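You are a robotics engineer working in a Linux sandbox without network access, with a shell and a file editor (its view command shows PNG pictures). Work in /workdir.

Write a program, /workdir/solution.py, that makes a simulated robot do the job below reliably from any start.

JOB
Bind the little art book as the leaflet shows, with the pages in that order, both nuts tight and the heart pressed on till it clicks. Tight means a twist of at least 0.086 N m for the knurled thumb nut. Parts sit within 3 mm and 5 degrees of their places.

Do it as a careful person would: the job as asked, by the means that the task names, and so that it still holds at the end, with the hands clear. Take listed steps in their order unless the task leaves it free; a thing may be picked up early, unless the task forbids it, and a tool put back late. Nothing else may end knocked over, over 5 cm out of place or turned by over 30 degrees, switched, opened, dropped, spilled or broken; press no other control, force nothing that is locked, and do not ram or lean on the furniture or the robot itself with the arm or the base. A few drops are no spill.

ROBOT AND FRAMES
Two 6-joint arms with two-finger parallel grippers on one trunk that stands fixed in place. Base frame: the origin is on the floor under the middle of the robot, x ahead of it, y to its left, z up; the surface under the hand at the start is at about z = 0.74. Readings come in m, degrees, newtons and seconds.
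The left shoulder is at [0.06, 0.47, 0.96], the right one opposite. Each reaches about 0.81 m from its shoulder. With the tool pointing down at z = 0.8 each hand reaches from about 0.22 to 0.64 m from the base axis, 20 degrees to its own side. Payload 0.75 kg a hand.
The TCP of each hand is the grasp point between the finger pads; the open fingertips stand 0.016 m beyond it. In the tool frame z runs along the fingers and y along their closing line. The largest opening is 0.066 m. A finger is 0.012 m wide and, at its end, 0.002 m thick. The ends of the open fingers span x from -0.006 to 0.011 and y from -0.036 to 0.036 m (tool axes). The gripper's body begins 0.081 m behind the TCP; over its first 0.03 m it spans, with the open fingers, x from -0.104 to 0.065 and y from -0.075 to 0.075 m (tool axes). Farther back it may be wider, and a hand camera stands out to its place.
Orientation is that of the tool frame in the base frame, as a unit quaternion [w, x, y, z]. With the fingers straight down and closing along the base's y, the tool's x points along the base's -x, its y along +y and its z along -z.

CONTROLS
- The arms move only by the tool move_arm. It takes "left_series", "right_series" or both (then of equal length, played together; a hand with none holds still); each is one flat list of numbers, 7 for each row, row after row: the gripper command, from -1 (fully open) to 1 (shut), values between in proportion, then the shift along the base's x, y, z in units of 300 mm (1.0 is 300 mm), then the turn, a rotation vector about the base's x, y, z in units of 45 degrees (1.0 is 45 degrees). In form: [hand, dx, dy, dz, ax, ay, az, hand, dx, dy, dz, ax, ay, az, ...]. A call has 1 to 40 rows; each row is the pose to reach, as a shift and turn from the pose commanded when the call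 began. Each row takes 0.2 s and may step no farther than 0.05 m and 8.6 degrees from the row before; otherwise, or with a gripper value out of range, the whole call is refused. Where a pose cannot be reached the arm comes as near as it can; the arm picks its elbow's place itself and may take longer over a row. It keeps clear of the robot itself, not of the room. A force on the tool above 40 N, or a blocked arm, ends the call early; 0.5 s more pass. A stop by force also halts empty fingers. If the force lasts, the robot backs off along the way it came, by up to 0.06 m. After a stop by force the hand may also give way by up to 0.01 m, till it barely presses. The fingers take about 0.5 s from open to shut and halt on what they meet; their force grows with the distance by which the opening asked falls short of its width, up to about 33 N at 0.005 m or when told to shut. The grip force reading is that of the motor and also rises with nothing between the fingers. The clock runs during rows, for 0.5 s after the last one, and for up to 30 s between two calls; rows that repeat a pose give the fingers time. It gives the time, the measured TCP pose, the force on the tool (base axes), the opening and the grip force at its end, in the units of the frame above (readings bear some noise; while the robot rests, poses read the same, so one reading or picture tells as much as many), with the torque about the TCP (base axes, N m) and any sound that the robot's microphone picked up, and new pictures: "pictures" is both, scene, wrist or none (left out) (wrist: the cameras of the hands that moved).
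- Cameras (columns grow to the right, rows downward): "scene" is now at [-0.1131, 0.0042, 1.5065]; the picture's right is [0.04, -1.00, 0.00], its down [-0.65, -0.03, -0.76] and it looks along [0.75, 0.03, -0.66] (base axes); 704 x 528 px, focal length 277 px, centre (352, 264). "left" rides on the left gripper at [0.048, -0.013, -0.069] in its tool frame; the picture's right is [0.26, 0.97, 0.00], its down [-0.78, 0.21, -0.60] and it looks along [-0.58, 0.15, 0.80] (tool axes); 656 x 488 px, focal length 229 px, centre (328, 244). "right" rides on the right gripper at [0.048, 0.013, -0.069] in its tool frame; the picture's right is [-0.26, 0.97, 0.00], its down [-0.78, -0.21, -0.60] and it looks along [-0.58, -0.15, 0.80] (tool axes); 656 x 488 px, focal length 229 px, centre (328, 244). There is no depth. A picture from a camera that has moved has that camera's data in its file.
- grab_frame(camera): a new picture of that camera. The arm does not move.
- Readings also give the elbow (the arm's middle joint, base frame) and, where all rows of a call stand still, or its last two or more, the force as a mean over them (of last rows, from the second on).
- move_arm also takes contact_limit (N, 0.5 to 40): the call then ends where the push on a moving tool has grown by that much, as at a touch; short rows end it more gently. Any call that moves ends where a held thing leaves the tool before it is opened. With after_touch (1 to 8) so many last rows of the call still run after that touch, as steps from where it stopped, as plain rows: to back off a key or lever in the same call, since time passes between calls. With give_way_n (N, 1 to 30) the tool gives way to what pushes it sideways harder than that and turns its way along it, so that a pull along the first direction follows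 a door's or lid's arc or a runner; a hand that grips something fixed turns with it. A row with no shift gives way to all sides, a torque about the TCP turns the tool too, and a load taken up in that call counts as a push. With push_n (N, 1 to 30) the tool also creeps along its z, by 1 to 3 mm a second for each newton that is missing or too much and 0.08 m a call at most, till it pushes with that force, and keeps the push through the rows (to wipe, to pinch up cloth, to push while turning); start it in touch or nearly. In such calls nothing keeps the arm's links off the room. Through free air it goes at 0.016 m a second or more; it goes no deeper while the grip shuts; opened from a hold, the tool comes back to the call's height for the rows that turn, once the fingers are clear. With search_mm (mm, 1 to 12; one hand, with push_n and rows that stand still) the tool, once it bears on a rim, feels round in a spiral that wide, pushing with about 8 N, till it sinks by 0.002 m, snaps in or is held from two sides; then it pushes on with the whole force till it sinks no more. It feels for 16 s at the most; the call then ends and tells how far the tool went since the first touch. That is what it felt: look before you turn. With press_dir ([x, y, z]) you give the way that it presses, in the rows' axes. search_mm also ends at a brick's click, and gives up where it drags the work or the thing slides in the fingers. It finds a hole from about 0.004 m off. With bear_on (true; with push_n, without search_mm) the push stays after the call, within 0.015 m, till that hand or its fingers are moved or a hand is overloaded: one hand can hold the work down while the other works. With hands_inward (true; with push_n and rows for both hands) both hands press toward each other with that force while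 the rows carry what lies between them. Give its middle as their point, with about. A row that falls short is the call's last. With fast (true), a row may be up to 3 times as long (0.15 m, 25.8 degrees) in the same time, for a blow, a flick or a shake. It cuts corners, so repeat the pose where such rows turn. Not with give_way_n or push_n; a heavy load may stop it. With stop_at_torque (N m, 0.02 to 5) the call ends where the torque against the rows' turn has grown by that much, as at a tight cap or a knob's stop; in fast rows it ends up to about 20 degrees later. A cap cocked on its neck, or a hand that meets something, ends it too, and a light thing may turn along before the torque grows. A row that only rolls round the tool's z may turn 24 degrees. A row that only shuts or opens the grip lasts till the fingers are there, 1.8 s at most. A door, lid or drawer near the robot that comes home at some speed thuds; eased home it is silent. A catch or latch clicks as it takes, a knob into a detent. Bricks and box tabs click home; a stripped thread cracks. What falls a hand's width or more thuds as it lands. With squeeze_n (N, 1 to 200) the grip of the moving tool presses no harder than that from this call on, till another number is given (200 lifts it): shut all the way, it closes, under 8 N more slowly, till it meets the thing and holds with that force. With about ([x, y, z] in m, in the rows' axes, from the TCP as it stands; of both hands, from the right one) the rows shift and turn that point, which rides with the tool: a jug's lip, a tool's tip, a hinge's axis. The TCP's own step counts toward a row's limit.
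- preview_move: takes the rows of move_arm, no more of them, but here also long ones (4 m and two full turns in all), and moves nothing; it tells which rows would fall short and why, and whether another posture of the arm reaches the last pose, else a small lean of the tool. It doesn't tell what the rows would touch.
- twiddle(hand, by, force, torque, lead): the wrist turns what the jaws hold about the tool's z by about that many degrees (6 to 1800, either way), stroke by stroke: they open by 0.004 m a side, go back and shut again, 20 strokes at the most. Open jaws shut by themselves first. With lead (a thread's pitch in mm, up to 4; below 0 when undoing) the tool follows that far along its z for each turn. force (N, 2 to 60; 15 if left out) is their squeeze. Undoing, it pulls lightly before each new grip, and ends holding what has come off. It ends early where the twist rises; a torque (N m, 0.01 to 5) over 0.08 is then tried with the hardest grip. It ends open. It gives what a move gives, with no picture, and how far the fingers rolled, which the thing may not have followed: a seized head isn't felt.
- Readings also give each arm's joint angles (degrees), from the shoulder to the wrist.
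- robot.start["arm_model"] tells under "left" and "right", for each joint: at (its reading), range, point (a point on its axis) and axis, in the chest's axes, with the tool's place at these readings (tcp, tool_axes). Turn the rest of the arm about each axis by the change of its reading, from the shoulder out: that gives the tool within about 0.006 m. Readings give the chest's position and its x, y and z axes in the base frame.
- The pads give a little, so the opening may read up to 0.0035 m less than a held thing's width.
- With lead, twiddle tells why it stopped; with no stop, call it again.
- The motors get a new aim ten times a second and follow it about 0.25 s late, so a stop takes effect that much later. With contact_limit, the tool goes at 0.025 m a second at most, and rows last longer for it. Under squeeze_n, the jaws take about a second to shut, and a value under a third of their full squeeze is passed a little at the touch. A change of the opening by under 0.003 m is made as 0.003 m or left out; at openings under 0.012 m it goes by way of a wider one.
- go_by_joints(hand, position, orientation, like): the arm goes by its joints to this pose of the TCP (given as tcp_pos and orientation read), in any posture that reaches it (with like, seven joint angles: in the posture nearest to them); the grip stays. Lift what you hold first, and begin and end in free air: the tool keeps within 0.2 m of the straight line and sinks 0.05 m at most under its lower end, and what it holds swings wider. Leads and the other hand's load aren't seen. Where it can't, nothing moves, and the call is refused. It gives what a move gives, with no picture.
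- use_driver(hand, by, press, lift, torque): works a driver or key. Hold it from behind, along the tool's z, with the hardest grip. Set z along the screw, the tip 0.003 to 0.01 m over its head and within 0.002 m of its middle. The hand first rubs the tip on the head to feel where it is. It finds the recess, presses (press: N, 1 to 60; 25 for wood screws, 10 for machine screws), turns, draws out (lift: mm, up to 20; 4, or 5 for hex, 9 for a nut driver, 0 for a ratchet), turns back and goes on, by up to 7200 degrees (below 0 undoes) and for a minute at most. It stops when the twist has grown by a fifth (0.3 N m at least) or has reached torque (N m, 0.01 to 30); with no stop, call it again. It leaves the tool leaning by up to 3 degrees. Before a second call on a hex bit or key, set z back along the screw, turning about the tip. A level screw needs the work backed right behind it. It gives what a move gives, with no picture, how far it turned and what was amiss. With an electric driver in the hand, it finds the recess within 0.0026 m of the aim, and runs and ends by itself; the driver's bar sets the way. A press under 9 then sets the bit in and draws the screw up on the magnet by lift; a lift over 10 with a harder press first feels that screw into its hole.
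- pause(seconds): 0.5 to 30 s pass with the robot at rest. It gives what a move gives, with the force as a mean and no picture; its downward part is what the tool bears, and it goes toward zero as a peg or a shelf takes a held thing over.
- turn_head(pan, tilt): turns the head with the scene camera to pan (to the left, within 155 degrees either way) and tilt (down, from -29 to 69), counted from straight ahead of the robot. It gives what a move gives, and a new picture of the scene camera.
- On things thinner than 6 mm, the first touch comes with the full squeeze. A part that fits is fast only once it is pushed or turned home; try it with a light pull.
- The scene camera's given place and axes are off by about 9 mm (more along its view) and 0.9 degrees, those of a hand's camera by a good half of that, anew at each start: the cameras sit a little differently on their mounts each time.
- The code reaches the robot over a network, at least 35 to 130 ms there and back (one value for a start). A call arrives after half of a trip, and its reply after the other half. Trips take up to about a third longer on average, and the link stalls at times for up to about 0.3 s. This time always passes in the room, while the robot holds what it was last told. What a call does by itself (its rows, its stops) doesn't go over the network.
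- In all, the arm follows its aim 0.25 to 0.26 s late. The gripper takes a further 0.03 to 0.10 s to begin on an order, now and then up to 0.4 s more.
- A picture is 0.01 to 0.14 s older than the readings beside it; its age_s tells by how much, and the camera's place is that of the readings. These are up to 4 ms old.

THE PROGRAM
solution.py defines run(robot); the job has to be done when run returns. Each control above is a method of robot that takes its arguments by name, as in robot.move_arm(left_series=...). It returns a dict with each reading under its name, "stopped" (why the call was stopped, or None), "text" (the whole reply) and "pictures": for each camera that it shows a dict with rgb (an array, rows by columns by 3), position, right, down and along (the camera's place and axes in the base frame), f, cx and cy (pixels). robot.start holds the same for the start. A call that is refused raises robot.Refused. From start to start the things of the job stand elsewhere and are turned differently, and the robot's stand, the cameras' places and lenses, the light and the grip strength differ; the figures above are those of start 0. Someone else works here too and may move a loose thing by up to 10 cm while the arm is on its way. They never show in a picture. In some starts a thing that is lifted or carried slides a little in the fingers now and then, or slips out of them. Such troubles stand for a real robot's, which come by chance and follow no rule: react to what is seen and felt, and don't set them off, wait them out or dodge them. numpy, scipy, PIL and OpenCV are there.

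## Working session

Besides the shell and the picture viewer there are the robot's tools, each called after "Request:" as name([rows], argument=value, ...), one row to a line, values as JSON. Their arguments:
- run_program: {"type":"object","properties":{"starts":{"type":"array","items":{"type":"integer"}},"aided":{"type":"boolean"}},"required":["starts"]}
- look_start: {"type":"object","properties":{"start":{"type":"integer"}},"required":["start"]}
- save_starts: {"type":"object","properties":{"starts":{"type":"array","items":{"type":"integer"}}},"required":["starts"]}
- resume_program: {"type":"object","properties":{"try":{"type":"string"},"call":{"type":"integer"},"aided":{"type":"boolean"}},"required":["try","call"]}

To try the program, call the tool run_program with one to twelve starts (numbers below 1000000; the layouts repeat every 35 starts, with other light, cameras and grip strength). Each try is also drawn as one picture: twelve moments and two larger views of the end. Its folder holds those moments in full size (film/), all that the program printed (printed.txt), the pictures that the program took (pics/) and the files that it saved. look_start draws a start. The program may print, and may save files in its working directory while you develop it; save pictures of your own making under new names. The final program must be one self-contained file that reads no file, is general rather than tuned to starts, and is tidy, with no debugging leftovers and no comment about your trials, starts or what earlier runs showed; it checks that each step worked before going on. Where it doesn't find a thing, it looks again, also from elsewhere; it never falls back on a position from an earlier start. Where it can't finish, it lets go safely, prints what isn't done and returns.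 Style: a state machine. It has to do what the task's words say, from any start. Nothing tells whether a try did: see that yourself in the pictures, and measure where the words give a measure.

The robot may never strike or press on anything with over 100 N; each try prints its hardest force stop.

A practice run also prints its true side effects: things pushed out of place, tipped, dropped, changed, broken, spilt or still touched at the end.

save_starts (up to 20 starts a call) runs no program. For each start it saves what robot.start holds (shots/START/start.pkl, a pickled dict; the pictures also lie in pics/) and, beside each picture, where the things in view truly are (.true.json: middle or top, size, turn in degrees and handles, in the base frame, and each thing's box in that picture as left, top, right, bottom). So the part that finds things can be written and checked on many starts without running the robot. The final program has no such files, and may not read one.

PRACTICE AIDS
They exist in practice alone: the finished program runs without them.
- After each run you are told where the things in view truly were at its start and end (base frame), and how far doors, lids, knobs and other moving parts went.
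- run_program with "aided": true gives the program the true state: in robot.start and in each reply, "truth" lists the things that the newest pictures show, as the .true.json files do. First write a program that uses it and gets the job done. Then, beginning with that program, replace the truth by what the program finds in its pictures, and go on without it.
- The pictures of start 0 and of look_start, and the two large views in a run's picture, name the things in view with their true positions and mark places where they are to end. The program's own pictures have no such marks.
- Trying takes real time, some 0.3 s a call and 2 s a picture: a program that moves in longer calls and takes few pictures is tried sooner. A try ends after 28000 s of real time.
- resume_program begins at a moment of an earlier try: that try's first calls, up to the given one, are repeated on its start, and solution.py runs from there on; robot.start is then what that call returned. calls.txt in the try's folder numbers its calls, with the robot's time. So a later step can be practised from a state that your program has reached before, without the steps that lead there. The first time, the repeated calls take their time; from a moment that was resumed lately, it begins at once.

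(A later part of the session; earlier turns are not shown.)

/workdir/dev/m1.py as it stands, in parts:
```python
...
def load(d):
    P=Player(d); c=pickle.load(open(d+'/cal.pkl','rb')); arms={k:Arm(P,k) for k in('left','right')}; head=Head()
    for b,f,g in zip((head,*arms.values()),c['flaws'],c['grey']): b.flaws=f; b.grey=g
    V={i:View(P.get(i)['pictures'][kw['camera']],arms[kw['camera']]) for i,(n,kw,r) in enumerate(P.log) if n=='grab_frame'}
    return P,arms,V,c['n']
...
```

```bash
cd /workdir && cat src/g_job.py dev/drive.py dev/build.py solution.py
```

```text
# ---------------------------------------------------------------------------------------------
# The job
# ---------------------------------------------------------------------------------------------

class State(Enum):
    SURVEY = auto()
    PLAN = auto()
    LOOK = auto()
    SEARCH = auto()
    DRAG = auto()
    PICK = auto()
    SET_DOWN = auto()
    THREAD = auto()
    SCREW = auto()
    TIGHTEN = auto()
    PRESS = auto()
    DONE = auto()


RELEASE_HEIGHT = 3 * MM
UP = np.array([0, 0, 1.0])


class Binder(Workshop):
    """The states of the job; each does one step, checks it, and names the next state."""

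    def __init__(self, robot):
        super().__init__(robot)
        self.move = self.site = self.part = None
        self.seats = {}

    def do_survey(self):
        self.survey()
        self.site = choose_site(self)
        log("site", apply(self.site, BACK_COVER.middle) * 1000)  #DEV
        return State.PLAN

    @property
    def stack_top(self):
        """The frame between the posts on top of the boards that are bound so far."""
        return self.back.pose @ shift(z=sum(part.shape.thickness for part in self.bound[1:16]))

    def next_parts(self):
        """The parts of which one has to be moved next, and the places that it may go to."""
        if len(self.bound) == 1:
            for part in (*self.nuts, self.heart):
                if self.in_the_way(part, part.pose, self.site):
                    return [part], None
            if distance(self.back.pose, self.site) > 10 * MM or abs(gap(self.back.pose, self.site)[5]) > 10 * DEG:
                return [self.back], [self.site]
        order = [*itertools.chain(*(([page], self.spacers) for page in self.pages)), [self.front], self.nuts, self.nuts,
                 [self.heart]]
        parts = [part for part in order[len(self.bound) - 1] if part in self.loose]
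        shape, seat = parts[0].shape, self.stack_top @ shift(z=parts[0].shape.thickness)
        if shape is NUT:
            return parts, [seat @ shift(*POSTS[2 - len(parts)]) @ turn("z", yaw * DEG) for yaw in range(0, 360, 15)]
        if shape is HEART:
            return parts, [seat @ shift(*STUD[:2])]
        return parts, [seat @ level(0, 0, RELEASE_HEIGHT, k * np.pi) for k in range(shape.symmetry)]

    def do_plan(self):
        if not self.loose:
            return State.DONE
        parts, places = self.next_parts()
        planners = [Planner(self, part) for part in parts]
        if places is None:
            moves = [planners[0].best(list(itertools.islice(planners[0].stops(parts[0].pose), 40)), False)]
        else:
            moves = [planner.best(places) for planner in planners]
            moves = moves if any(moves) else [planner.by_stop(places) for planner in planners]
        self.move = min(filter(None, moves), key=lambda move: move.cost, default=None)
        if self.move is None:
            self.part = min(parts, key=lambda part: part.middle[0])
            return State.DRAG
        self.part = self.move.part
        log("PLAN", self.part.name, self.move.arm.side, "final" if self.move.final else "stop", self.part.middle * 1000, self.move.target[:3, 3] * 1000, self.move.cost)  #DEV
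        return State.LOOK

    def close_views(self, arm, target, tool):
        """Two pictures of a point, taken with the hand turned about as in that pose."""
        yaw, lean = np.arctan2(-tool[0, 1], tool[1, 1]), min(-np.arcsin(tool[2, 0]), 10 * DEG)
        return [view for side, height in ((1, 0.15), (-1, 0.135))
                for view in self.look_at(arm, target + side * 25 * MM * tool[:3, 1], yaw, lean, height)]

    def do_look(self):
        part, arm, hold = self.part, self.move.arm, self.move.hold
        arm.set_opening(FULL_OPENING)
        expected = part.pose
        pose = examine(self.close_views(arm, part.middle, expected @ hold.tool), part, expected)
        if pose is None:
            return State.SEARCH
        part.pose = pose
        step = gap(expected, pose)
        log("  seen", step[:3] * 1000, step[3:] / DEG)  #DEV
        return State.PLAN if np.linalg.norm(step[:3]) > 5 * MM or abs(step[5]) > 10 * DEG else State.PICK

    def do_pick(self):
        part, arm, hold = self.part, self.move.arm, self.move.hold
        tool = part.pose @ hold.tool
        lowest = apply(tool, hand_points(hold.opening))[:, 2].min()
        depth = max(part.pose[2, 3] - lowest, 0) + 2 * MM if part is not self.back else 6 * MM
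        arm.set_opening(hold.opening)
        self.travel(arm, shift(z=depth + 30 * MM) @ tool)
        if arm.home_in(shift(z=depth) @ tool, np.eye(4), 1.2 * MM) > 2.5 * MM:
            raise Setback("the hand does not come to rest over the " + part.name)
        left = arm.sink(arm.tool[2, 3] - tool[2, 3])
        log("  sunk", left * 1000, gap(arm.tool, tool)[:3] * 1000)  #DEV
        if left > 2 * MM:
            raise Setback("the fingers do not get round the " + part.name)
        arm.squeeze(15 if part.shape in (PAGE, SPACER, FRONT_COVER) else 30)
        log("  gripped", arm.opening * 1000, arm.reply[arm.side + "_gripper_force"], gap(arm.tool, tool)[:3] * 1000)  #DEV
        held = inverse(arm.tool) @ part.pose
        self.load[arm] = part, shift(y=(inverse(hold.tool) - held)[1, 3]) @ held
        arm.glide(shift(z=30 * MM) @ arm.tool, speed=0.06)
        log("  lifted", arm.opening * 1000, arm.reply["stopped"])  #DEV
        if not -4 * MM < arm.opening - hold.width < 2.5 * MM:
            raise Setback("the " + part.name + " is not in the hand")
        if not self.move.final or part is self.back:
            return State.SET_DOWN
        return {NUT: State.SCREW, HEART: State.PRESS}.get(part.shape, State.THREAD)

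    def in_hand(self, arm, view):
        """Measure how the carried part sits in the fingers. Returns how far it was from where it was thought to be."""
        part, held = self.load[arm]
        tool = view.camera @ inverse(arm.camera_in_tool())
        free = np.array([3 * MM, 3 * MM, 3 * MM, 0.06, 0.1, 0.06]) * ([0.3] * 3 + [0.01] * 3 if part.shape is NUT else 1)
        pose, count, share = fit([view], part, tool @ held, free, (20, 12, 6, 3, 2))
        step = gap(tool @ held, pose)
        log("  in hand", count, share, step[:3] * 1000, step[3:] / DEG)  #DEV
        if count < 8 or share < 0.4:
            raise Setback("the " + part.name + " does not show in the hand")
        self.load[arm] = part, inverse(tool) @ pose
        view.hide(apply(inverse(view.camera) @ pose, part.corners()), 3)
        return step

    def let_go(self, arm, pose):
        part, _ = self.load.pop(arm)
        arm.set_opening(self.move.hold.opening)
        part.pose = pose
        arm.glide(shift(z=max(25 * MM, self.tips[2, 3] - arm.tool[2, 3] + 25 * MM)) @ arm.tool, speed=0.08)

    def do_set_down(self):
        part, arm, target = self.part, self.move.arm, self.move.target
        self.travel(arm, shift(z=35 * MM) @ target @ inverse(self.load[arm][1]))
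        if part is not self.back:
            self.in_hand(arm, self.snap(arm))
        held = self.load[arm][1]
        arm.home_in(shift(z=3 * MM) @ target, held, 2 * MM)
        left = arm.sink((arm.tool @ held)[2, 3] - target[2, 3] + 0.5 * MM)
        log("  set down", left * 1000)  #DEV
        self.let_go(arm, target)
        if part is self.back:
            self.move.hold = holds(PAGE)[10]
            pose = examine(self.close_views(arm, part.middle, turn("z", yaw_of(target)) @ pointing((1 + arm.sign) / 2 * np.pi, -20 * DEG)), part, target)
            log("  back at", gap(target, pose)[:3] * 1000, gap(target, pose)[3:] / DEG)  #DEV
            part.pose = level(*pose[:2, 3], MAT_TOP + BACK_COVER.thickness, yaw_of(pose))
        return State.PLAN

    def place_book(self, pose):
        """Note that the book stands where that frame between its posts is."""
        self.back.pose = level(*pose[:2, 3], self.back.pose[2, 3], yaw_of(pose))
        for part, seat in self.seats.items():
            part.pose = self.back.pose @ seat

    def find_posts(self, view, posts=POSTS):
        spread = np.array([0.7 * MM, 0.7 * MM, 0.5 * MM, 1e-4, 1e-4, 0.8 * DEG])
        tips, count, share = fit([view], Part("posts", Pins(posts, 2.4 * MM, 5 * MM), BRASS), self.tips, spread, (4, 3, 2))
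        log("  posts", count, share, gap(self.tips, tips)[:3] * 1000, gap(self.tips, tips)[5] / DEG)  #DEV
        self.place_book(tips)
        return tips

    def height_on_posts(self, view, part, seat):
        """Find a board that is on the posts, on its seat or caught above it."""
        fits = [fit([view], part, shift(z=rise) @ seat, ANYHOW, (12, 8, 4, 2, 2))
                for rise in np.arange(0, self.tips[2, 3] - seat[2, 3] + 5 * MM, 8 * MM)]
        pose, count, share = max(fits, key=lambda found: found[1])
        log("  seated", count, share, gap(seat, pose)[:3] * 1000, gap(seat, pose)[3:] / DEG)  #DEV
        return pose

    def beside_posts(self, arm, tool, posts=POSTS):
        """The pose nearest to `tool` from which the camera sees both tips past the fingers and their load."""
        view = self.snap(arm)
        self.in_hand(arm, view)
        sight = cv2.distanceTransform(np.pad(view.clear, 1), cv2.DIST_L2, 3)
        points = apply(self.tips, np.concatenate([posts, posts - [0, 0, 6 * MM]]))
        relief = self.relief()

        def margin(pose):
            pixels = view.pixels(apply(inverse(pose @ arm.camera_in_tool()), points))
            return map_coordinates(sight, pixels.T[::-1] + 1, order=0).min()

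        steps = sorted(lattice(range(-56, 57, 8), range(-60, 61, 8), (20, 35, 50)), key=np.linalg.norm)
        for step in steps:
            pose = shift(*self.tips[:3, :3] @ step) @ tool
            if margin(pose) > 14 and self.room(arm, pose, relief) > 10 * MM:
                log("  beside", step * 1000)  #DEV
                return pose
        raise Setback("the posts cannot be seen past the hand")

    def do_thread(self):
        part, arm = self.part, self.move.arm
        facing = turn("z", np.pi * round(wrap(yaw_of(self.move.target) - yaw_of(self.back.pose)) / np.pi))
        over = facing @ shift(z=part.shape.thickness)
        tool = self.tips @ over @ inverse(self.load[arm][1])
        self.travel(arm, self.beside_posts(arm, tool))
        view = self.snap(arm)
        self.in_hand(arm, view)
        tips = self.find_posts(view)
        held = self.load[arm][1]
        arm.home_in(shift(z=1.5 * MM) @ tips @ over, held, 0.6 * MM)
        seat = self.stack_top @ over
        lowest = seat[2, 3] + RELEASE_HEIGHT

        def lower(z, stride):
            left = arm.sink((arm.tool @ held)[2, 3] - max(z, lowest), stride)
            log("  lower", left * 1000, gap(arm.tool @ held, tips @ over)[:3] * 1000, arm.force)  #DEV
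            return left < 1.5 * MM

        for attempt in range(4):
            if lower((tips @ over)[2, 3] - 10 * MM, 4 * MM):
                break
            self.in_hand(arm, self.snap(arm))  #DEV
            arm.wiggle((3 + attempt) * DEG)
            log("  wiggled", gap(arm.tool @ held, tips @ over)[:3] * 1000, arm.force)  #DEV
        else:
            raise Setback("the holes have missed the posts")
        self.in_hand(arm, self.snap(arm))  #DEV
        lower(lowest, 7 * MM)
        arm.ease()
        self.let_go(arm, seat)
        arm.set_opening(FULL_OPENING)
        view = self.snap(arm)
        part.pose = self.height_on_posts(view, part, seat)
        if part.pose[2, 3] - seat[2, 3] > 4 * MM:
            raise Setback("caught")
        self.place_book(part.pose @ facing)
        self.bind(part, over)
        self.find_posts(view)
        return State.PLAN

    def bind(self, part, seat):
        """Note that a part has become one with the book; seat is its pose on top of the stack."""
        self.seats[part] = shift(z=self.stack_top[2, 3] - self.back.pose[2, 3]) @ seat
        part.pose = self.back.pose @ self.seats[part]
        self.loose.remove(part)
        self.bound.append(part)

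    def find_cover(self, views, spread=ANYHOW):
        pose, count, share = fit(views, self.front, self.front.pose, spread, (20, 12, 6, 3, 2))
        log("  cover", count, share, gap(self.front.pose, pose)[:3] * 1000, gap(self.front.pose, pose)[3:] / DEG)  #DEV
        if count < 20 or share < 0.45:
            raise Setback("the book is not where it was")
        return pose

    def do_screw(self):
        part, arm = self.part, self.move.arm
        held = self.load[arm][1]
        post = POSTS[sum(nut in self.bound for nut in self.nuts)]
        tool = arm.wound_back(self.tips @ shift(*post) @ shift(z=NUT.thickness) @ inverse(held))
        over = inverse(self.tips) @ tool @ held
        self.travel(arm, self.beside_posts(arm, tool, post[None]))
        view = self.snap(arm)
        self.in_hand(arm, view)
        held = self.load[arm][1]
        self.place_book(self.find_cover([view]))
        arm.home_in(shift(z=2 * MM) @ self.find_posts(view, post[None]) @ over, held, 0.6 * MM)
        arm.sink(4 * MM, 2 * MM)
        arm.roll(2 * np.pi, 8 * DEG, push_n=6)
        log("  started", gap(self.tips @ over, arm.tool @ held)[:3] * 1000)  #DEV
        arm.take_aim()
        rest = arm.tool
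        for _ in range(5):
            if arm.tool[2, 3] - rest[2, 3] < 3.5 * MM:
                arm.creep(3 * MM * UP)
        pulled, cover = arm.tool[2, 3] - rest[2, 3], self.find_cover([self.snap(arm)])
        lifted = apply(cover, post)[2] - self.front.pose[2, 3]
        log("  pulled", pulled * 1000, lifted * 1000, arm.force)  #DEV
        if lifted < pulled / 2:
            raise Setback("the nut has not caught the thread")
        arm.sink(pulled, 3 * MM)
        arm.ease()
        self.let_go(arm, arm.tool @ held)
        self.place_book(cover)
        self.bind(part, shift(*post) @ shift(z=NUT.thickness + 4 * MM))
        return State.TIGHTEN

    def grip_nut(self, rise=2 * MM):
        part, arm, hold = self.part, self.move.arm, self.move.hold
        arm.set_opening(FULL_OPENING)
        views = self.close_views(arm, part.middle, arm.wound_back(part.pose @ hold.tool))
        cover = self.find_cover(views)
        self.place_book(cover)
        pose, count, share = fit(views, part, part.pose, np.array([1 * MM, 1 * MM, 2 * MM, 1e-4, 1e-4, 1e-4]), (6, 4, 2, 2))
        log("  nut", count, share, (inverse(cover) @ pose)[:3, 3] * 1000)  #DEV
        if count < 12:
            raise Setback("the nut is not on its post")
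        height = max(self.front.pose[2, 3] + NUT.thickness, (part.pose[2, 3] + pose[2, 3]) / 2)
        self.seats[part] = shift(z=height - part.pose[2, 3] - 0.6 * MM) @ self.seats[part]
        tool = arm.wound_back(shift(*pose[:2, 3], height + rise) @ hold.tool)
        arm.set_opening(hold.opening)
        self.travel(arm, shift(z=30 * MM) @ tool)
        arm.home_in(shift(z=4 * MM) @ tool, np.eye(4), 1.2 * MM)
        arm.sink(arm.tool[2, 3] - tool[2, 3])
        arm.squeeze(200)
        if not -4 * MM < arm.opening - hold.width < 2.5 * MM:
            raise Setback("the nut is not between the fingers")

    def do_tighten(self):
        part, arm = self.part, self.move.arm
        self.grip_nut()
        q = arm.joints[5]  #DEV
        stopped = arm.roll(2 * np.pi, 8 * DEG, push_n=6, stop_at_torque=0.08)
        log("  rolled", (arm.joints[5] - q) / DEG, stopped, arm.reply[arm.side + "_ft_torque"], arm.force)  #DEV
        if stopped:
            return State.DONE
        arm.take_aim()
        z = arm.tool[2, 3]  #DEV
        arm.set_opening(self.move.hold.opening)
        log("  dropped", (arm.tool[2, 3] - z) * 1000)  #DEV
        arm.glide(shift(z=30 * MM) @ arm.tool, speed=0.08)
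        return State.TIGHTEN
"""dev only: runs the state machine with checkpoints, so that resume_program can go on from one."""
import sys; sys.path.insert(0,'/workdir/dev')
import book, pickle, traceback, os, io
from book import *
from harness import Recorder
SH={k:getattr(book,k) for k in('PAGE','SPACER','FRONT_COVER','BACK_COVER','NUT','HEART')}
class Pk(pickle.Pickler):
    def persistent_id(s,o):
        if isinstance(o,Recorder): return 'robot'
        if isinstance(o,Shape): return [k for k,v in SH.items() if v is o][0]
        if isinstance(o,Relief): return ('relief',__import__('zlib').compress(o.heights.tobytes(),1))
        if isinstance(o,State): return ('state',o.name)
def loads(b,robot):
    class U(pickle.Unpickler):
        def persistent_load(s,k):
            if k=='robot': return robot
            if k[0]=='state': return State[k[1]]
            if k[0]=='relief':
                r=Relief(); r.heights=np.frombuffer(__import__('zlib').decompress(k[1]),np.float32).reshape(r.heights.shape).copy(); return r
            return SH[k]
    return U(io.BytesIO(b)).load()
def dumps(o):
    f=io.BytesIO(); Pk(f).dump(o); return f.getvalue()
def checkpoint(run,call,robot=None):
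    return loads([b for n,s,b in pickle.load(open(f'/workdir/runs/{run}/ck.pkl','rb')) if n==call][-1],robot)
def drive(robot,resume=None,stop=lambda job,state:False,after=None,before=None):
    robot=Recorder(robot); base=0; cks=[]
    if resume: base=resume[1]; job,state=checkpoint(*resume,robot)
    else: job,state=Binder(robot),State.SURVEY
    try:
        if before: state=before(job,state) or state
        while state is not State.DONE and not stop(job,state):
            state=job.step(state) if hasattr(job,'step') else getattr(job,'do_'+state.name.lower())()
            n=base+len(robot.log)-1; cks.append((n,state.name,dumps((job,state)))); log('@',n,state.name)
        if after: after(job)
    except Exception:
        log(traceback.format_exc()); print(traceback.format_exc()[-300:])
    finally:
        robot.save(); pickle.dump(cks,open('ck.pkl','wb'))
import glob
open('/workdir/dev/book.py','w').write('\n\n'.join(open(f).read() for f in sorted(glob.glob('/workdir/src/*.py'))))
import sys; sys.path.insert(0,'/workdir/dev')
from drive import *
def after(self):
    arm=self.move.arm; tot=0
    def show(tag,pic=True):
        q=arm.ideal_joints(arm.aim)[5]; tr={}
        if pic:
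            r=self.robot.grab_frame(camera='left')
            tr={t['name']:t for t in r['truth'] if t['name'] in('front cover','knurled thumb nut') and t['centre'][2]>.79}
        log(tag,tot,(arm.tool[:3,3] * 1000).round(1), arm.force, arm.twist,'lag',(q-arm.joints[5])/DEG, arm.opening*1000,arm.reply['stopped'],[l for l in arm.reply['text'].split('\n') if not l.startswith(('left','right','chest','head','t:'))],[t['yaw'] for t in tr.values()])
    arm.take_aim(); arm.set_opening(.034); arm.glide(shift(z=.03)@arm.tool)
    self.grip_nut(-1.5*MM); show('regrip')
    arm.bear_down(16,1.5*MM); show('pressed',False)
    arm.bear_down(16); show('pressed',False)
    for k in range(40):
        a=20 if k<7 else 6
        if arm.roll(a*DEG,3.1*DEG) or arm.joints[5]<-155*DEG: break
        tot+=a; show('more',k%3==0)
        if tot>250: break
    arm.bear_down(0); show('eased'); arm.set_opening(.034); show('open'); arm.glide(shift(z=.03)@arm.tool); show('up')
    self.robot.pause(seconds=20); show('later')
def run(robot):
    drive(robot,("029_start14",957),after=after)
```

```bash
cd /workdir && cat src/c_vision.py src/d_room.py dev/harness.py dev/show.sh; ls runs | tail -15; nproc; free -g
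```

```text
# ---------------------------------------------------------------------------------------------
# Seeing
# ---------------------------------------------------------------------------------------------

# Two convex pieces of a finger in the tool's frame (mm), y counted outward from its pad.
FINGER_PIECES = (
    [[-3, 0, 16.3], [9.8, 0, 16.3], [8.2, 6, 11.2], [-23, 6, -54.5], [5.5, 4, -34.5], [24, 28, -53.5], [-35, 24, -71]],
    [[-11, 5.5, 0], [27, 20, -48], [28.5, 26, -47.5], [29, 8, -50.5], [26.5, 26, -54], [-9, 6, -66], [18, 27, -68.5],
     [-12, 5, -80], [-38, 40, -98.5]])


def likeness(colours, names):
    """For colours relative to the mat: the odds that they show one of these entries of the palette.
    White and dark parts differ from the mat in brightness alone; for them it is a measure that
    rises by about 1 at their edge, in light and shade alike."""
    if names == ("white",):
        return np.log(np.clip(colours.min(-1), 0.55, 2.5)) / 0.9
    if names == ("dark",):
        return -np.log(np.clip(colours.max(-1), 0.2, 1.15)) / 0.45

    def traits(rgb):
        red, green, blue = np.moveaxis(np.log(np.asarray(rgb, np.float32) + 0.15), -1, 0)
        return red - green, blue - green, (red + green + blue) / 3

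    seen, odds = traits(colours), {}
    for entry, (*rgb, spread) in PALETTE.items():
        misses = [(a - b) / s for a, b, s in zip(seen, traits(rgb), (0.12, 0.12, spread))]
        odds[entry] = (1 + sum(miss**2 for miss in misses) / 6) ** -4
    return sum(odds[name] for name in names) / (sum(odds.values()) + 0.002)


# How far off a guess at a pose may be, along and about the part's axes.
AT_REST = np.array([15 * MM, 15 * MM, 0.3 * MM, 0.002, 0.002, 0.2])
ANYHOW = np.array([10 * MM, 10 * MM, 4 * MM, 0.06, 0.06, 0.2])


class Head:
    """The scene camera; its flaws are a shift and a turn."""

    spread = np.r_[[30 * MM] * 3, [3 * DEG] * 3]

    def __init__(self):
        self.flaws = np.zeros(6)

    @staticmethod
    def camera_at(given, flaws):
        return moved(given, flaws)


class View:
    """A picture, with the head or arm that took it."""

    def __init__(self, picture, bearer):
        self.bearer, self.rgb = bearer, picture["rgb"].astype(np.float32)
        self.focal, self.centre = picture["f"], np.array([picture["cx"], picture["cy"]]) - 0.5
        self.stance = camera_given(picture)
        if isinstance(bearer, Arm):
            self.stance, self.opening = bearer.ideal_joints(self.stance @ inverse(bearer.mount)), bearer.opening
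        self.mask_fingers()

    def mask_fingers(self):
        self.clear = np.ones(self.rgb.shape[:2], np.uint8)
        if isinstance(self.bearer, Arm):
            mount = inverse(self.bearer.camera_in_tool())
            for piece, side in itertools.product(FINGER_PIECES, (1, -1)):
                self.hide(apply(mount, (np.array(piece) * MM + [0, self.opening / 2, 0]) * [1, side, 1]), 5)

    @property
    def camera(self):
        return self.bearer.camera_at(self.stance, self.bearer.flaws)

    def pixels(self, points):
        """Project points that are given in the camera's frame."""
        return self.focal * points[..., :2] / np.maximum(points[..., 2:], 4 * MM) + self.centre

    def hide(self, corners, margin):
        """Mask a convex body, given by its corners in the camera's frame."""
        hull = cv2.convexHull(np.round(self.pixels(corners)).astype(np.int32))
        cv2.fillConvexPoly(self.clear, hull, 0)
        cv2.polylines(self.clear, [hull], True, 0, 2 * margin)

    def shows(self, points):
        """The share of some points in the room that are in clear sight."""
        seen = apply(inverse(self.camera), points)
        grid = np.clip(self.pixels(seen), -99, 9999).astype(np.float32)[None]
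        return np.mean(cv2.remap(self.clear, grid, None, cv2.INTER_NEAREST)[0] * (seen[:, 2] > 20 * MM))

    def sample(self, pixels):
        """Colours relative to the mat at a grid of pixels, and whether these are in clear sight."""
        grid = np.clip(pixels, -99, 9999).astype(np.float32)
        colours = cv2.remap(self.rgb, grid, None, cv2.INTER_CUBIC, borderMode=cv2.BORDER_REPLICATE)
        return np.maximum(colours, 0) / self.bearer.grey, cv2.remap(self.clear, grid, None, cv2.INTER_NEAREST) > 0


def mat_grey(views):
    """The colour of the mat in the pictures of one camera: the commonest grey on the table."""
    grid = np.stack(np.meshgrid(np.arange(0.3, 0.66, 0.004), np.arange(-0.3, 0.55, 0.004), MAT_TOP), -1)[:, :, 0]
    greys = []
    for view in views:
        view.bearer.grey = np.ones(3, np.float32)
        colours, clear = view.sample(view.pixels(apply(inverse(view.camera), grid)))
        top = colours.max(-1)
        greys.append(colours[clear & (top - colours.min(-1) < 0.22 * top) & (top > 65) & (top < 165)])
    return np.median(np.concatenate(greys), axis=0)


@dataclass
class Edges:
    """Points of a part, and for each a line in a picture on which it has been seen."""
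    view: View
    points: np.ndarray
    pixels: np.ndarray
    normals: np.ndarray
    weights: np.ndarray
    expected: int

    def misses(self, seen):
        """The weighted misses in pixels, for the part at that pose in the camera's frame."""
        return ((self.view.pixels(apply(seen, self.points)) - self.pixels) * self.normals).sum(1) * self.weights


def find_edges(view, part, pose, reach):
    """Search for a part's outline within reach pixels of where that pose puts it."""
    seen = inverse(view.camera) @ pose
    outline, tangents, depth = part.shape.contour(inverse(seen)[:3, 3])
    points = apply(seen, outline)
    pixels = view.pixels(points)
    along = view.pixels(apply(seen, outline + 0.1 * MM * tangents)) - pixels
    normals = np.c_[-along[:, 1], along[:, 0]] / (np.linalg.norm(along, axis=1, keepdims=True) + 1e-9)
    blur = max(1.2, reach / 5)
    step = blur / 3
    offsets = step * np.arange(-int(reach / step) - 7, int(reach / step) + 8)
    colours, clear = view.sample(pixels[:, None] + offsets[:, None] * normals[:, None])
    leaving = -7.5 * gaussian_filter1d(likeness(colours, part.colours), 3, axis=1, order=1)
    contrast = np.linalg.norm(gaussian_filter1d(colours, 1.2, axis=1, order=1), axis=2)
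    clear = cv2.erode(clear.astype(np.uint8), np.ones((1, 9), np.uint8))
    score = np.maximum(leaving, 0) * contrast * clear
    rows, best = np.arange(len(points)), 7 + (score * np.exp(-(offsets / reach) ** 2 / 2))[:, 7:-7].argmax(1)
    before, peak, after = (score[rows, best + k] for k in (-1, 0, 1))
    found = (leaving[rows, best] > 0.35) & (np.minimum(before, after) > 0) & (peak > np.maximum(before, after))
    offset = offsets[best] + step * (after - before) / np.maximum(2 * (2 * peak - before - after), 1e-9)
    # Where a side face shows beside the top face, the edge is less sure.
    flank = ((view.pixels(points - depth * seen[:3, 2]) - pixels) * normals).sum(1)
    weights = 1 / np.hypot(blur / 4, 0.6 * np.maximum(flank, 0))
    in_sight = (clear[:, len(offsets) // 2] > 0) & (points[:, 2] > 20 * MM)
    found &= points[:, 2] > 20 * MM
    return Edges(view, outline[found], (pixels + offset[:, None] * normals)[found], normals[found],
                 weights[found], in_sight.sum())


def adjust(misses, start, spread, centre=0.0, rounds=3):
    """Robust least squares. Returns the values and their covariance."""
    values = np.array(start, float)
    for _ in range(rounds):
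        miss = misses(values)
        slopes = np.array([misses(values + 1e-5 * unit) - miss for unit in np.eye(len(values))]).T / 1e-5
        step = np.zeros(len(values))
        for scale in (4.0, 2.0, 2.0):
            trust = 1 / (1 + ((miss + slopes @ step) / scale) ** 2)
            covariance = np.linalg.inv((slopes.T * trust) @ slopes + np.diag(np.asarray(spread) ** -2.0))
            step = -covariance @ (slopes.T @ (trust * miss) + (values - centre) / np.square(spread))
        values += step
    return values, covariance


def slid(pose, step):
    """A pose after a shift (step[:2]) and a turn (step[2]) in its own plane."""
    return pose @ level(step[0], step[1], 0, step[2])


def calibrate(views, parts, reaches):
    """Fit the flaws of the arms and cameras, and the poses of parts at rest, to all the pictures."""
    bearers = list(dict.fromkeys(view.bearer for view in views))
    cuts = np.cumsum([len(bearer.flaws) for bearer in bearers])
    spread = np.concatenate([bearer.spread for bearer in bearers] + [[20 * MM, 20 * MM, 0.2]] * len(parts))
    for reach in reaches:
        found = {view: [(k, edges) for k, part in enumerate(parts)
                        for edges in [find_edges(view, part, part.pose, reach)] if len(edges.points) > 8]
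                 for view in views}
        cameras = {}

        def unpack(values):
            *flaws, steps = np.split(values, cuts)
            return dict(zip(bearers, flaws)), [slid(p.pose, step) for p, step in zip(parts, steps.reshape(-1, 3))]

        def misses(values):
            flaws, poses = unpack(values)
            result = []
            for view, sightings in found.items():
                key = view, flaws[view.bearer].tobytes()
                if key not in cameras:
                    cameras[key] = inverse(view.bearer.camera_at(view.stance, flaws[view.bearer]))
                result += [edges.misses(cameras[key] @ poses[k]) for k, edges in sightings]
            return np.concatenate(result)

        start = np.concatenate([bearer.flaws for bearer in bearers] + [np.zeros(3 * len(parts))])
        values, covariance = adjust(misses, start, spread, rounds=1)
        miss = misses(values)
        flaws, poses = unpack(values)
        for bearer in bearers:
            bearer.flaws = flaws[bearer]
        for part, pose in zip(parts, poses):
            part.pose = pose
        for view in views:
            view.mask_fingers()
    return miss, covariance, found


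class Plan:
    """A level patch of the table seen from straight above, pieced together from several views."""

    def __init__(self, views, low, high, z, cell):
        self.low, self.z, self.cell = np.array(low[:2]), z, cell
        xs, ys = (np.arange(a, b, cell) for a, b in zip(low[:2], high[:2]))
        self.grid = np.stack(np.meshgrid(xs, ys, z), -1)[:, :, 0]
        total, weight = np.zeros(self.grid.shape, np.float32), np.zeros(self.grid.shape[:2], np.float32)
        for view in views:
            camera = view.camera
            points = apply(inverse(camera), self.grid)
            colours, clear = view.sample(view.pixels(points))
            distances = np.linalg.norm(points, axis=2)
            share = clear * (points[..., 2] > 20 * MM) * ((camera[2, 3] - z) / distances**2 / 5) ** 4
            total, weight = total + colours * share[..., None], weight + share
        self.known = weight > 1e-5
        self.colours = (total / np.maximum(weight, 1e-9)[..., None]).astype(np.float32)

    def stamp(self, shape, yaw, radius):
        """The top face of a shape, turned by yaw about its middle, as a picture."""
        picture = np.zeros((2 * radius + 1, 2 * radius + 1), np.uint8)
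        outlines = [((outline - shape.middle[:2]) @ turn("z", yaw)[:2, :2].T / self.cell + radius) * 16
                    for outline in shape.outlines]
        return cv2.fillPoly(picture, [np.round(outline).astype(np.int32) for outline in outlines], 1, shift=4)

    def within(self, shape, pose, margin):
        """The cells that lie in the box round a shape."""
        local = apply(inverse(pose), self.grid) - shape.middle
        return (abs(local[..., :2]) < shape.size / 2 + margin).all(-1)

    def spot(self, part, count, taken):
        """The best places for a part, outside the cells that are taken: where its colour is
        inside its outline and not round it."""
        shape, known = part.shape, (self.known & ~taken).astype(np.float32)
        like = likeness(self.colours, part.colours).astype(np.float32) * known
        band = max(2, round(5 * MM / self.cell))
        radius = int(np.linalg.norm(shape.size) / 2 / self.cell) + band + 1
        disc = cv2.getStructuringElement(cv2.MORPH_ELLIPSE, (2 * band + 1,) * 2)
        best, best_yaw = np.full(like.shape, -1.0), np.zeros(like.shape)
        for yaw in np.arange(0, 2 * np.pi / shape.symmetry, max(6 * DEG, 3 / radius)):
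            face = self.stamp(shape, yaw, radius)
            means, sight = [], 1.0
            for zone, enough in (face - cv2.erode(face, disc, iterations=2), 0.75), (cv2.dilate(face, disc) - face, 0.5):
                kernel = (zone / zone.sum()).astype(np.float32)
                alike, seen = (cv2.filter2D(a, -1, kernel, borderType=cv2.BORDER_CONSTANT) for a in (like, known))
                means.append(alike / np.maximum(seen, 0.05))
                sight = sight * np.minimum(seen / enough, 1) ** 2
            score = (means[0] - means[1]) * sight
            best, best_yaw = np.maximum(best, score), np.where(score > best, yaw, best_yaw)
        places = []
        for _ in range(count):
            cell = np.unravel_index(best.argmax(), best.shape)
            pose = level(*self.grid[cell], best_yaw[cell]) @ shift(*-shape.middle)
            places.append((best[cell], pose))
            best[self.within(shape, pose, 0.4 * shape.size)] = -1
        return places


def fit(views, part, guess, spread, reaches=(8, 4, 2)):
    """Refine a part's pose; spread tells how far off the guess may be, along and about the part's
    axes. Also gives the number of edge points that agree, and their share of those in sight."""
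    cameras, step = [inverse(view.camera) for view in views], np.zeros(6)
    for reach in reaches:
        found = [find_edges(view, part, guess @ nudge(step), reach) for view in views]

        def misses(trial):
            pose = guess @ nudge(trial)
            return np.concatenate([edges.misses(camera @ pose) for edges, camera in zip(found, cameras)])

        step, _ = adjust(misses, step, spread, rounds=2)
    agreeing = np.sum(abs(misses(step)) < 2.5)
    return guess @ nudge(step), agreeing, agreeing / max(1, sum(edges.expected for edges in found))


def marks_seen(views, part, pose):
    """How well a part's marks show at that pose, as a multiple of what is needed."""
    points, names, needed = MARKS[part.shape]
    samples = [view.sample(view.pixels(apply(inverse(view.camera) @ pose, points))[None]) for view in views]
    colours = np.concatenate([colours[clear] for colours, clear in samples])
    return likeness(colours, names).mean() / needed if len(colours) else 0.0


def right_way_round(views, part, pose):
    """A board's outline fits in two ways; its marks tell which is the true one."""
    turned = pose @ shift(*part.shape.middle) @ turn("z", np.pi) @ shift(*-part.shape.middle)
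    two_ways = part.shape in (PAGE, FRONT_COVER, BACK_COVER)
    return turned if two_ways and marks_seen(views, part, turned) > marks_seen(views, part, pose) else pose


def examine(views, part, guess):
    """The pose of a part that lies near a guess, or None if the pictures do not show it there."""
    middle = apply(guess, part.shape.middle)
    views = sorted((view for view in views if view.shows(middle[None])),
                   key=lambda view: np.linalg.norm(view.camera[:3, 3] - middle))[:6]
    if not views:
        return None
    free = np.array([1, 1, 1, 1, 1, 1e-3 if part.shape is NUT else 1])
    pose = right_way_round(views, part, fit(views, part, guess, AT_REST * free, (14, 8, 5))[0])
    pose, count, share = fit(views, part, pose, ANYHOW * free, (6, 4, 2, 2))
    log("   examine", part.name, len(views), count, share, marks_seen(views, part, pose), pose[:3, 3] * 1000, Rotation.from_matrix(pose[:3, :3]).as_euler("xyz") / DEG)  #DEV
    sure = count >= 12 and share > 0.4 and marks_seen(views, part, pose) > 1
    return pose if sure and pose[2, 3] > MAT_TOP - 4 * MM else None
# ---------------------------------------------------------------------------------------------
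# Room to move
# ---------------------------------------------------------------------------------------------

STAND_FRONT, STAND_TOP = 0.168, 0.83
FINGER_LINES = np.concatenate([np.linspace(a, b, 8) for piece in FINGER_PIECES
                               for a, b in itertools.combinations(piece, 2)]) * MM
BODY = np.array([[x, y, z] for z in (-75, -110, -160, -220) for x in np.linspace(-110, 70, 16)
                 for y in np.linspace(-80, 80, 15) if z == -75 or abs(y) == 80 or x in (-110, 70)]) * MM


@functools.lru_cache
def hand_points(opening):
    finger = FINGER_LINES + [0, opening / 2, 0]
    return np.concatenate([finger, finger * [1, -1, 1], BODY])


def keeps_off_stand(arm, tool, opening):
    """The robot will not bring a hand, as it reckons it, close to its own stand."""
    if tool[0, 3] > 0.4:
        return True
    x, _, z = apply(arm.chain(arm.joints_for(tool))[-1], hand_points(opening)).T
    return not np.any((x < STAND_FRONT + 15 * MM) & (z < STAND_TOP + 15 * MM))


class Relief:
    """The heights of what is on the table, as a grid."""

    cell, low = 1.5 * MM, np.array([0.0, -0.7])

    def __init__(self, other=None):
        self.heights = np.full((700, 1100), MAT_TOP, np.float32) if other is None else other.heights.copy()

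    def cells(self, points):
        return np.clip(np.round((points[..., :2] - self.low) / self.cell), 0, [699, 1099]).astype(np.int32)

    def add(self, corners, margin, z=None):
        """Enter a convex body with a margin round it; it is as high as its highest corner."""
        hull = cv2.convexHull(self.cells(np.asarray(corners))[:, ::-1].copy())
        mask = cv2.fillConvexPoly(np.zeros(self.heights.shape, np.uint8), hull, 1)
        cv2.polylines(mask, [hull], True, 1, max(1, round(2 * margin / self.cell)))
        np.maximum(self.heights, np.max(corners, axis=0)[2] if z is None else z, out=self.heights, where=mask > 0)

    def clearance(self, points):
        rows, columns = self.cells(points).T
        return (points[:, 2] - self.heights[rows, columns]).min()
"""dev only: records what the robot replies, and plays it back offline."""
import pickle, numpy as np, cv2, os, sys, time, traceback
def strip(r):
    r=dict(r)
    if r.get('pictures'): r['pictures']={k:{a:b for a,b in p.items() if a!='rgb'} for k,p in r['pictures'].items()}
    return r
class Recorder:
    def __init__(s,robot):
        s._r=robot; s.start=robot.start; s.Refused=robot.Refused; s.log=[('start',{},strip(robot.start))]
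    def __getattr__(s,name):
        f=getattr(s._r,name)
        def call(**kw):
            try: r=f(**kw)
            except s.Refused as e:
                s.log.append((name,kw,{'refused':str(e)})); raise
            s.log.append((name,kw,strip(r))); return r
        return call
    def save(s): pickle.dump(s.log,open('rec.pkl','wb'))
class End(BaseException): pass
class Player:
    class Refused(Exception): pass
    def __init__(s,d,upto=None,then=None):
        s.d=d; s.log=pickle.load(open(d+'/rec.pkl','rb')); s.i=0; s.index(); s.start=s.get(0); s.upto=upto or len(s.log)-1; s.then=then
        if then: s.Refused=then.Refused
    def index(s):
        import glob
        s.files={}
        for cam in('left','right','scene'):
            fs=sorted(glob.glob(f'{s.d}/pics/*_{cam}.png'),key=lambda f:int(os.path.basename(f).split('_')[0]))
            ids=[i for i,(n,kw,r) in enumerate(s.log) if cam in (r.get('pictures') or {})]
            if len(fs)!=len(ids): print('picture count differs',cam,len(fs),len(ids))
            s.files.update({(i,cam):f for i,f in zip(ids,fs)})
    def get(s,i):
        r=dict(s.log[i][2])
        if r.get('pictures'): r['pictures']={k:dict(p,rgb=cv2.imread(s.files[i,k])[...,::-1].copy()) for k,p in r['pictures'].items()}
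        return r
    def __getattr__(s,name):
        def call(**kw):
            s.i+=1
            if s.i>s.upto:
                if s.then: return getattr(s.then,name)(**kw)
                raise End()
            if s.log[s.i][0]!=name: print('replay differs at',s.i,name,s.log[s.i][0]); raise End()
            if 'refused' in s.log[s.i][2]: raise s.Refused(s.log[s.i][2]['refused'])
            return s.get(s.i)
        return call
#!/bin/bash
# show.sh run [extra pattern to drop]
grep -v "  home \|examine\|^@\|lifted\|seen\|sunk\|gripped\|beside${2:+\|$2}" /workdir/runs/$1*/notes.txt | cut -c1-140
018_start15
019_start14
020_start14
021_start14
022_start14
023_start14
024_start14
025_start14
026_start14
027_start14
028_start14
029_start14
030_start14
031_start14
032_start14
2
               total        used        free      shared  buff/cache   available
Mem:               3           0           3           0           0           3
Swap:              0           0           0
```

View /workdir/start0/pics/000_scene.png

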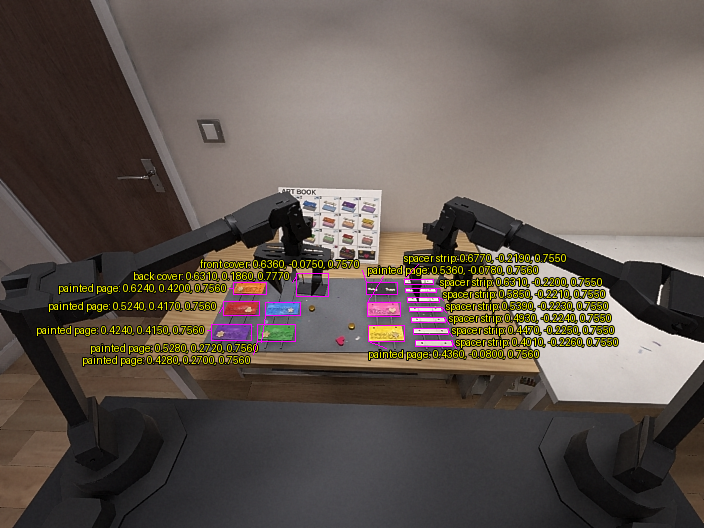

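```bash
cd /workdir && grep -h "STOPPED" runs/*/notes.txt | cut -c1-150 | sort | uniq -c; for r in 020 021 022; do grep -h "PLAN \|posts\|seated\|wiggled" runs/$r*/notes.txt | grep -v "^@" | cut -c1-110; done | tail -64; python3 - <<'E'
import json,glob
import numpy as np
for n in ('knurled thumb nut','heart'):
    z=[]
    for f in sorted(glob.glob('shots/*/pics/*scene*.true.json')):
        d=json.load(open(f)); d=d if isinstance(d,list) else d.get('things',d)
        z+=[round(t['centre'][2]*1000,1) for t in d if n in t['name']]
    print(n,sorted(z))
E
```

```text
      4    STOPPED out of reach ['left hand out of reach, approached as far as the arm can: row 1 (row 1: joint 6 at its end (1 is at the shoulder); short by 
      1    STOPPED out of reach ['left hand out of reach, approached as far as the arm can: row 3 (row 3: joint 6 at its end (1 is at the shoulder); short by 
      1    STOPPED stopped in row 17 (left hand): the torque grew by the amount asked; the commanded pose is now the measured one []
      1    STOPPED stopped in row 21 (left hand): the torque grew by the amount asked; the commanded pose is now the measured one []
      1    STOPPED stopped in row 40 (left hand): the torque grew by the amount asked; the commanded pose is now the measured one []
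      1    STOPPED stopped in row 6 (left hand): the held thing left the tool; the commanded pose is now the measured one []
  seated 65 0.86 [ 0.15 -2.38 -0.22] [ 0.05  1.02 -0.76]
  posts 20 0.59 [-0.17  0.45  0.01] 0.13
PLAN purple page left final [349.59 410.8  756.  ] [349.82  77.44 765.  ] 0.0
  posts 29 0.85 [-0.04 -0.27  0.14] -0.5
  seated 68 0.74 [ 0.33  2.62 -1.46] [-0.27 -0.4   0.44]
  posts 28 0.82 [-0.81 -0.59 -0.62] 0.17
PLAN spacer right final [ 446.42 -229.85  757.  ] [349.31  79.21 769.  ] 0.05
  posts 28 0.82 [-0.11  0.66 -0.58] -0.27
  wiggled [-0.41  0.61  4.94] [-3.3 -5.1  2.1]
  wiggled [-0.89  1.64 10.36] [ 0.3 -0.2  0.8]
  seated 68 0.89 [ 1.1  -1.85 -0.81] [ 0.72  1.43 -0.21]
  posts 13 0.38 [ 0.19  0.53 -0.38] 0.59
PLAN pink page right final [447.17 -84.96 756.  ] [350.49  78.56 772.  ] 0.01
  posts 28 0.82 [ 0.17  0.16 -0.85] -0.54
  wiggled [-1.69  1.01 11.84] [-0.5 -0.9  1.1]
  seated 81 0.88 [ 3.3  -1.41 -1.36] [ 0.03  0.29 -0.6 ]
  posts 12 0.35 [-0.26  0.49 -0.42] -0.23
PLAN spacer right final [ 538.39 -230.3   757.  ] [353.69  77.79 776.  ] 0.05
  posts 22 0.65 [-0.34  0.16 -0.44] 0.28
  wiggled [-0.26 -0.14 11.11] [-2.  -0.9  0.9]
  seated 70 0.92 [ 1.09 -1.8  -1.38] [ 0.22  1.2  -0.8 ]
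  posts 15 0.44 [ 0.18  0.75 -0.41] 0.12
PLAN orange page left final [549.61 409.93 756.  ] [354.63  76.9  779.  ] 0.0
  posts 30 0.88 [-0.17  0.08  0.3 ] -0.16
  wiggled [-0.51 -2.55  6.98] [-0.7  1.6  2.7]
  seated 82 0.89 [ 0.3   1.77 -2.52] [-0.01  0.45  0.49]
  posts 28 0.82 [-0.06 -0.38 -0.48] 0.35
PLAN spacer right final [ 400.46 -229.61  757.  ] [354.7   78.36 783.  ] 0.06
  posts 29 0.85 [-0.23  0.61 -0.37] -0.07
  seated 69 0.91 [ 0.3  -1.71 -2.48] [ 0.07  1.48 -0.54]
  posts 16 0.47 [ 0.06  0.42 -0.28] 0.43
PLAN yellow page right final [347.26 -84.46 756.  ] [354.83  77.69 786.  ] 0.01
  posts 31 0.91 [-0.64  0.02 -0.29] -0.41
  seated 64 0.7 [ 0.39 -1.09 -3.38] [-0.4   0.08 -0.55]
  posts 3 0.09 [ 0.   -0.01  0.  ] 0.01
PLAN spacer right final [ 354.47 -229.43  757.  ] [354.58  76.61 790.  ] 0.05
  posts 16 0.47 [ 0.13  0.84 -0.04] 0.21
  wiggled [-1.36 -2.48  6.68] [0.1 0.  6.1]
  wiggled [-2.35 -2.79  7.23] [-1.6 -1.9  5.6]
  seated 71 0.93 [ 2.25  0.69 -2.99] [ 0.38  1.02 -1.6 ]
  posts 16 0.47 [-0.08  0.47 -0.35] 0.36
PLAN green page left final [348.92 265.71 756.  ] [356.89  78.62 793.  ] 0.0
  posts 34 1.0 [0.07 0.26 0.23] -0.49
  seated 82 0.89 [ 0.11 -0.2  -3.53] [-0.19  0.23  0.13]
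  posts 29 0.85 [-0.21  0.02 -0.36] 0.47
PLAN spacer right final [ 308.44 -229.25  757.  ] [356.86  78.71 797.  ] 0.08
  posts 31 0.91 [-0.03  0.31  0.48] -0.15
  wiggled [-0.88  0.62 12.83] [0.1 0.5 1.3]
  seated 71 0.93 [ 1.01 -0.66 -3.76] [0.44 1.2  0.58]
  posts 15 0.44 [-0.13  0.42 -0.44] 0.41
PLAN red page left final [449.59 410.4  756.  ] [357.7   78.77 800.  ] 0.01
  posts 31 0.91 [0.09 0.13 0.2 ] -0.3
  seated 85 0.92 [-0.26 -0.14 -4.3 ] [-0.01  0.42  0.05]
  posts 27 0.79 [ 0.14 -0.22 -0.57] 0.21
PLAN spacer right final [ 584.21 -230.51  757.  ] [357.67  78.55 804.  ] 0.09
  posts 25 0.74 [ 0.31  0.31 -0.01] 0.34
  wiggled [0.47 2.72 0.86] [-2.4 -3.7  0.4]
  wiggled [-0.24  2.75  5.15] [0.3 1.2 1. ]
  seated 63 0.83 [ 1.13 -2.31 -4.14] [0.28 0.78 0.42]
  posts 19 0.56 [-0.02  0.44 -0.77] -0.07
PLAN front cover right final [546.78 -85.93 756.64] [359.1   76.99 808.  ] 0.28
  posts 31 0.91 [ 0.16 -0.02  0.23] 0.26
  seated 71 0.93 [ 0.48  0.59 -4.77] [ 0.25  0.36 -0.07]
  posts 19 0.56 [-0.   -0.71 -0.45] -0.69
knurled thumb nut []
heart []grep: runs/020*/notes.txt: No such file or directory
```

```bash
cd /workdir && cat dev/v1.py dev/m1.py dev/mont.py dev/p1.py; ls runs/032_start14 runs/022_start14; ls runs/032_start14/pics | tail -3; du -sh runs; df -h /workdir | tail -1
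```

```text
from m1 import *
from drive import checkpoint
def views(run,call=None):
    cks=pickle.load(open(f'/workdir/runs/{run}/ck.pkl','rb')); P=Player(f'/workdir/runs/{run}'); job,_=checkpoint(run,call or cks[0][0]); arms={a.side:a for a in job.arms}; V={}
    for i,(n,kw,r) in enumerate(P.log):
        if 'left_grip_width' in r:
            for a in job.arms: a.opening=r[a.side+'_grip_width']
        if n=='grab_frame' and kw['camera']!='scene': V[int(P.files[i,kw['camera']].split('/')[-1][:-4].split('_')[0])]=View(P.get(i)['pictures'][kw['camera']],arms[kw['camera']])
    return job,V,P
import sys; sys.path.insert(0,'/workdir/dev')
from book import *
from harness import Player
import pickle
np.set_printoptions(linewidth=200,suppress=True,precision=2)
def load(d):
    P=Player(d); c=pickle.load(open(d+'/cal.pkl','rb')); arms={k:Arm(P,k) for k in('left','right')}; head=Head()
    for b,f,g in zip((head,*arms.values()),c['flaws'],c['grey']): b.flaws=f; b.grey=g
    V={i:View(P.get(i)['pictures'][kw['camera']],arms[kw['camera']]) for i,(n,kw,r) in enumerate(P.log) if n=='grab_frame'}
    return P,arms,V,c['n']
def crop(v,X,R,size=260,lines=()):
    cam=inverse(v.camera); u=v.pixels(apply(cam,X)); r=229*R/apply(cam,X)[2]; k=size/2/r
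    M=np.array([[k,0,size/2-k*u[0]],[0,k,size/2-k*u[1]]]); im=cv2.warpAffine(v.rgb,M,(size,size),flags=cv2.INTER_CUBIC)
    for L in lines:
        p=(v.pixels(apply(cam,L))-u)*k+size/2
        for q in p: cv2.circle(im,tuple(np.round(q).astype(int)),1,(0,255,255),-1)
    return im
def sheet(ims,cols,f='/tmp/m.png'):
    ims=list(ims); ims+=[ims[0]*0]*(-len(ims)%cols); cv2.imwrite(f,np.vstack([np.hstack(ims[i:i+cols]) for i in range(0,len(ims),cols)])[...,::-1])
if __name__=='__main__':
    P,arms,V,n=load('runs/013_start14'); C=[v for i,v in V.items() if i>=n]; print(len(C),[a.flaws.round(3) for a in arms.values()])
    for k,v in enumerate(C): cv2.imwrite(f'/tmp/c{k:02d}.png',v.rgb[...,::-1])
import sys
from PIL import Image, ImageDraw
def mont(files,cols=2,out='/tmp/m.png',scale=1.0,crop=None):
    ims=[Image.open(f).convert('RGB') for f in files]
    if crop: ims=[i.crop(crop) for i in ims]
    ims=[i.resize((int(i.width*scale),int(i.height*scale)),Image.LANCZOS) for i in ims]
    w=max(i.width for i in ims);h=max(i.height for i in ims)
    W=Image.new('RGB',(w*cols,h*((len(ims)+cols-1)//cols)))
    for k,im in enumerate(ims):
        ImageDraw.Draw(im).text((3,3),files[k].split('/')[-1],fill=(255,255,0))
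        W.paste(im,((k%cols)*w,(k//cols)*h))
    W.save(out)
if __name__=='__main__':
    import argparse
    a=argparse.ArgumentParser(); a.add_argument('f',nargs='+'); a.add_argument('-c',type=int,default=2); a.add_argument('-s',type=float,default=1); a.add_argument('-o',default='/tmp/m.png'); a.add_argument('--crop',type=int,nargs=4)
    a=a.parse_args(); mont(a.f,a.c,a.o,a.s,a.crop)
import sys; sys.path.insert(0,'/workdir/dev')
from book import *
import json,glob,pickle,time
class R: pass
def world(s,rng):
    r=R(); r.start=pickle.load(open(f'/workdir/shots/{s}/start.pkl','rb')); w=Workshop(r)
    T={}
    for f in glob.glob(f'/workdir/shots/{s}/pics/*.true.json'):
        for t in json.load(open(f))['things']: T[(t['name'],tuple(t['centre']))]=t
    g=lambda n:[t for k,t in T.items() if k[0]==n]
    def P(t,sh,z): return level(*t['centre'][:2],z,t['yaw']*DEG)@shift(*-sh.middle)
    w.back.pose=P(g('back cover')[0],BACK_COVER,.752); w.front.pose=P(g('front cover')[0],FRONT_COVER,.757)
    F=level(*w.front.middle,yaw_of(w.front.pose)+np.pi/2)
    for p,(x,y) in zip(w.pages,((-100,350),(-200,495),(-100,0),(0,495),(-200,0),(-200,350),(-100,495))): p.pose=level(*apply(F,[x*MM,y*MM,0])[:2],.756,yaw_of(w.front.pose))@shift(*-PAGE.middle)
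    for k,p in enumerate(w.spacers): p.pose=level(*apply(F,[(-235+46*k)*MM,-.145,0])[:2],.757,yaw_of(w.front.pose)+np.pi)
    done=[]
    for p in (*w.nuts,w.heart):
        while True:
            c=apply(F,[rng.uniform(-.25,.05),rng.uniform(.07,.28),0])
            if np.hypot(*(c-w.back.middle)[:2])>.09 and all(np.hypot(*(c-d)[:2])>.05 for d in done): break
        done.append(c); p.pose=level(*c[:2],MAT_TOP+p.shape.thickness,rng.uniform(-3.2,3.2))
    w.enter_mat(w.pages+w.spacers); return w
def d(m):
    if m is None: return 'NONE'
    t=m.part.pose@m.hold.tool; lean=-np.degrees(np.arcsin(t[2,0]))
    return f"{m.arm.side[0]}{-lean:.0f}{'' if m.final else '>'}"
if __name__=='__main__':
  for s in map(int,sys.argv[1:]):
    t=time.time(); w=world(s,np.random.default_rng(s)); w.site=choose_site(w); out=[f'{s} front {(w.front.middle[:2]*1000).round()} site {(apply(w.site,BACK_COVER.middle)[:2]*1000).round()} {time.time()-t:.0f}s','blk%d'%sum(w.in_the_way(p,p.pose,w.site) for p in (*w.nuts,w.heart))]
    def go(p,places):
        txt=''
        for k in range(3):
            pl=Planner(w,p); m=pl.best(places) or pl.by_stop(places); txt+=d(m) if pl.starts else 'FAR'
            if m is None: break
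            p.pose=m.target
            if m.final: break
        p.pose=shift(z=-.003)@places[0]; out.append(p.name[:2]+':'+txt)
    if w.site is not w.back.pose: go(w.back,[w.site])
    for p in (*w.nuts,w.heart):
        if w.in_the_way(p,p.pose,w.site): p.pose=next(Planner(w,p).stops(p.pose))
    z=0
    for p in [x for pair in zip(w.pages,w.spacers) for x in pair]+[w.front]:
        z+=p.shape.thickness; go(p,[w.site@shift(z=z+.003)@turn('z',k*np.pi) for k in range(p.shape.symmetry)])
    for p,post in zip(w.nuts,POSTS): go(p,[w.site@shift(*post)@shift(z=z+.011)@turn('z',k*np.pi/3) for k in range(6)])
    go(w.heart,[w.site@shift(0,-.028,z+.0105)])
    print(' '.join(out),f'{time.time()-t:.0f}s',flush=True)
runs/022_start14:
calls.txt
ck.pkl
film
film.png
notes.txt
pics
printed.txt
rec.pkl
solution.py

runs/032_start14:
calls.txt
ck.pkl
film
film.png
notes.txt
pics
printed.txt
rec.pkl
solution.py
1088_left.png
1090_left.json
1090_left.png
965M	runs
/dev/vda        252G  2.6G   79G   4% /
```

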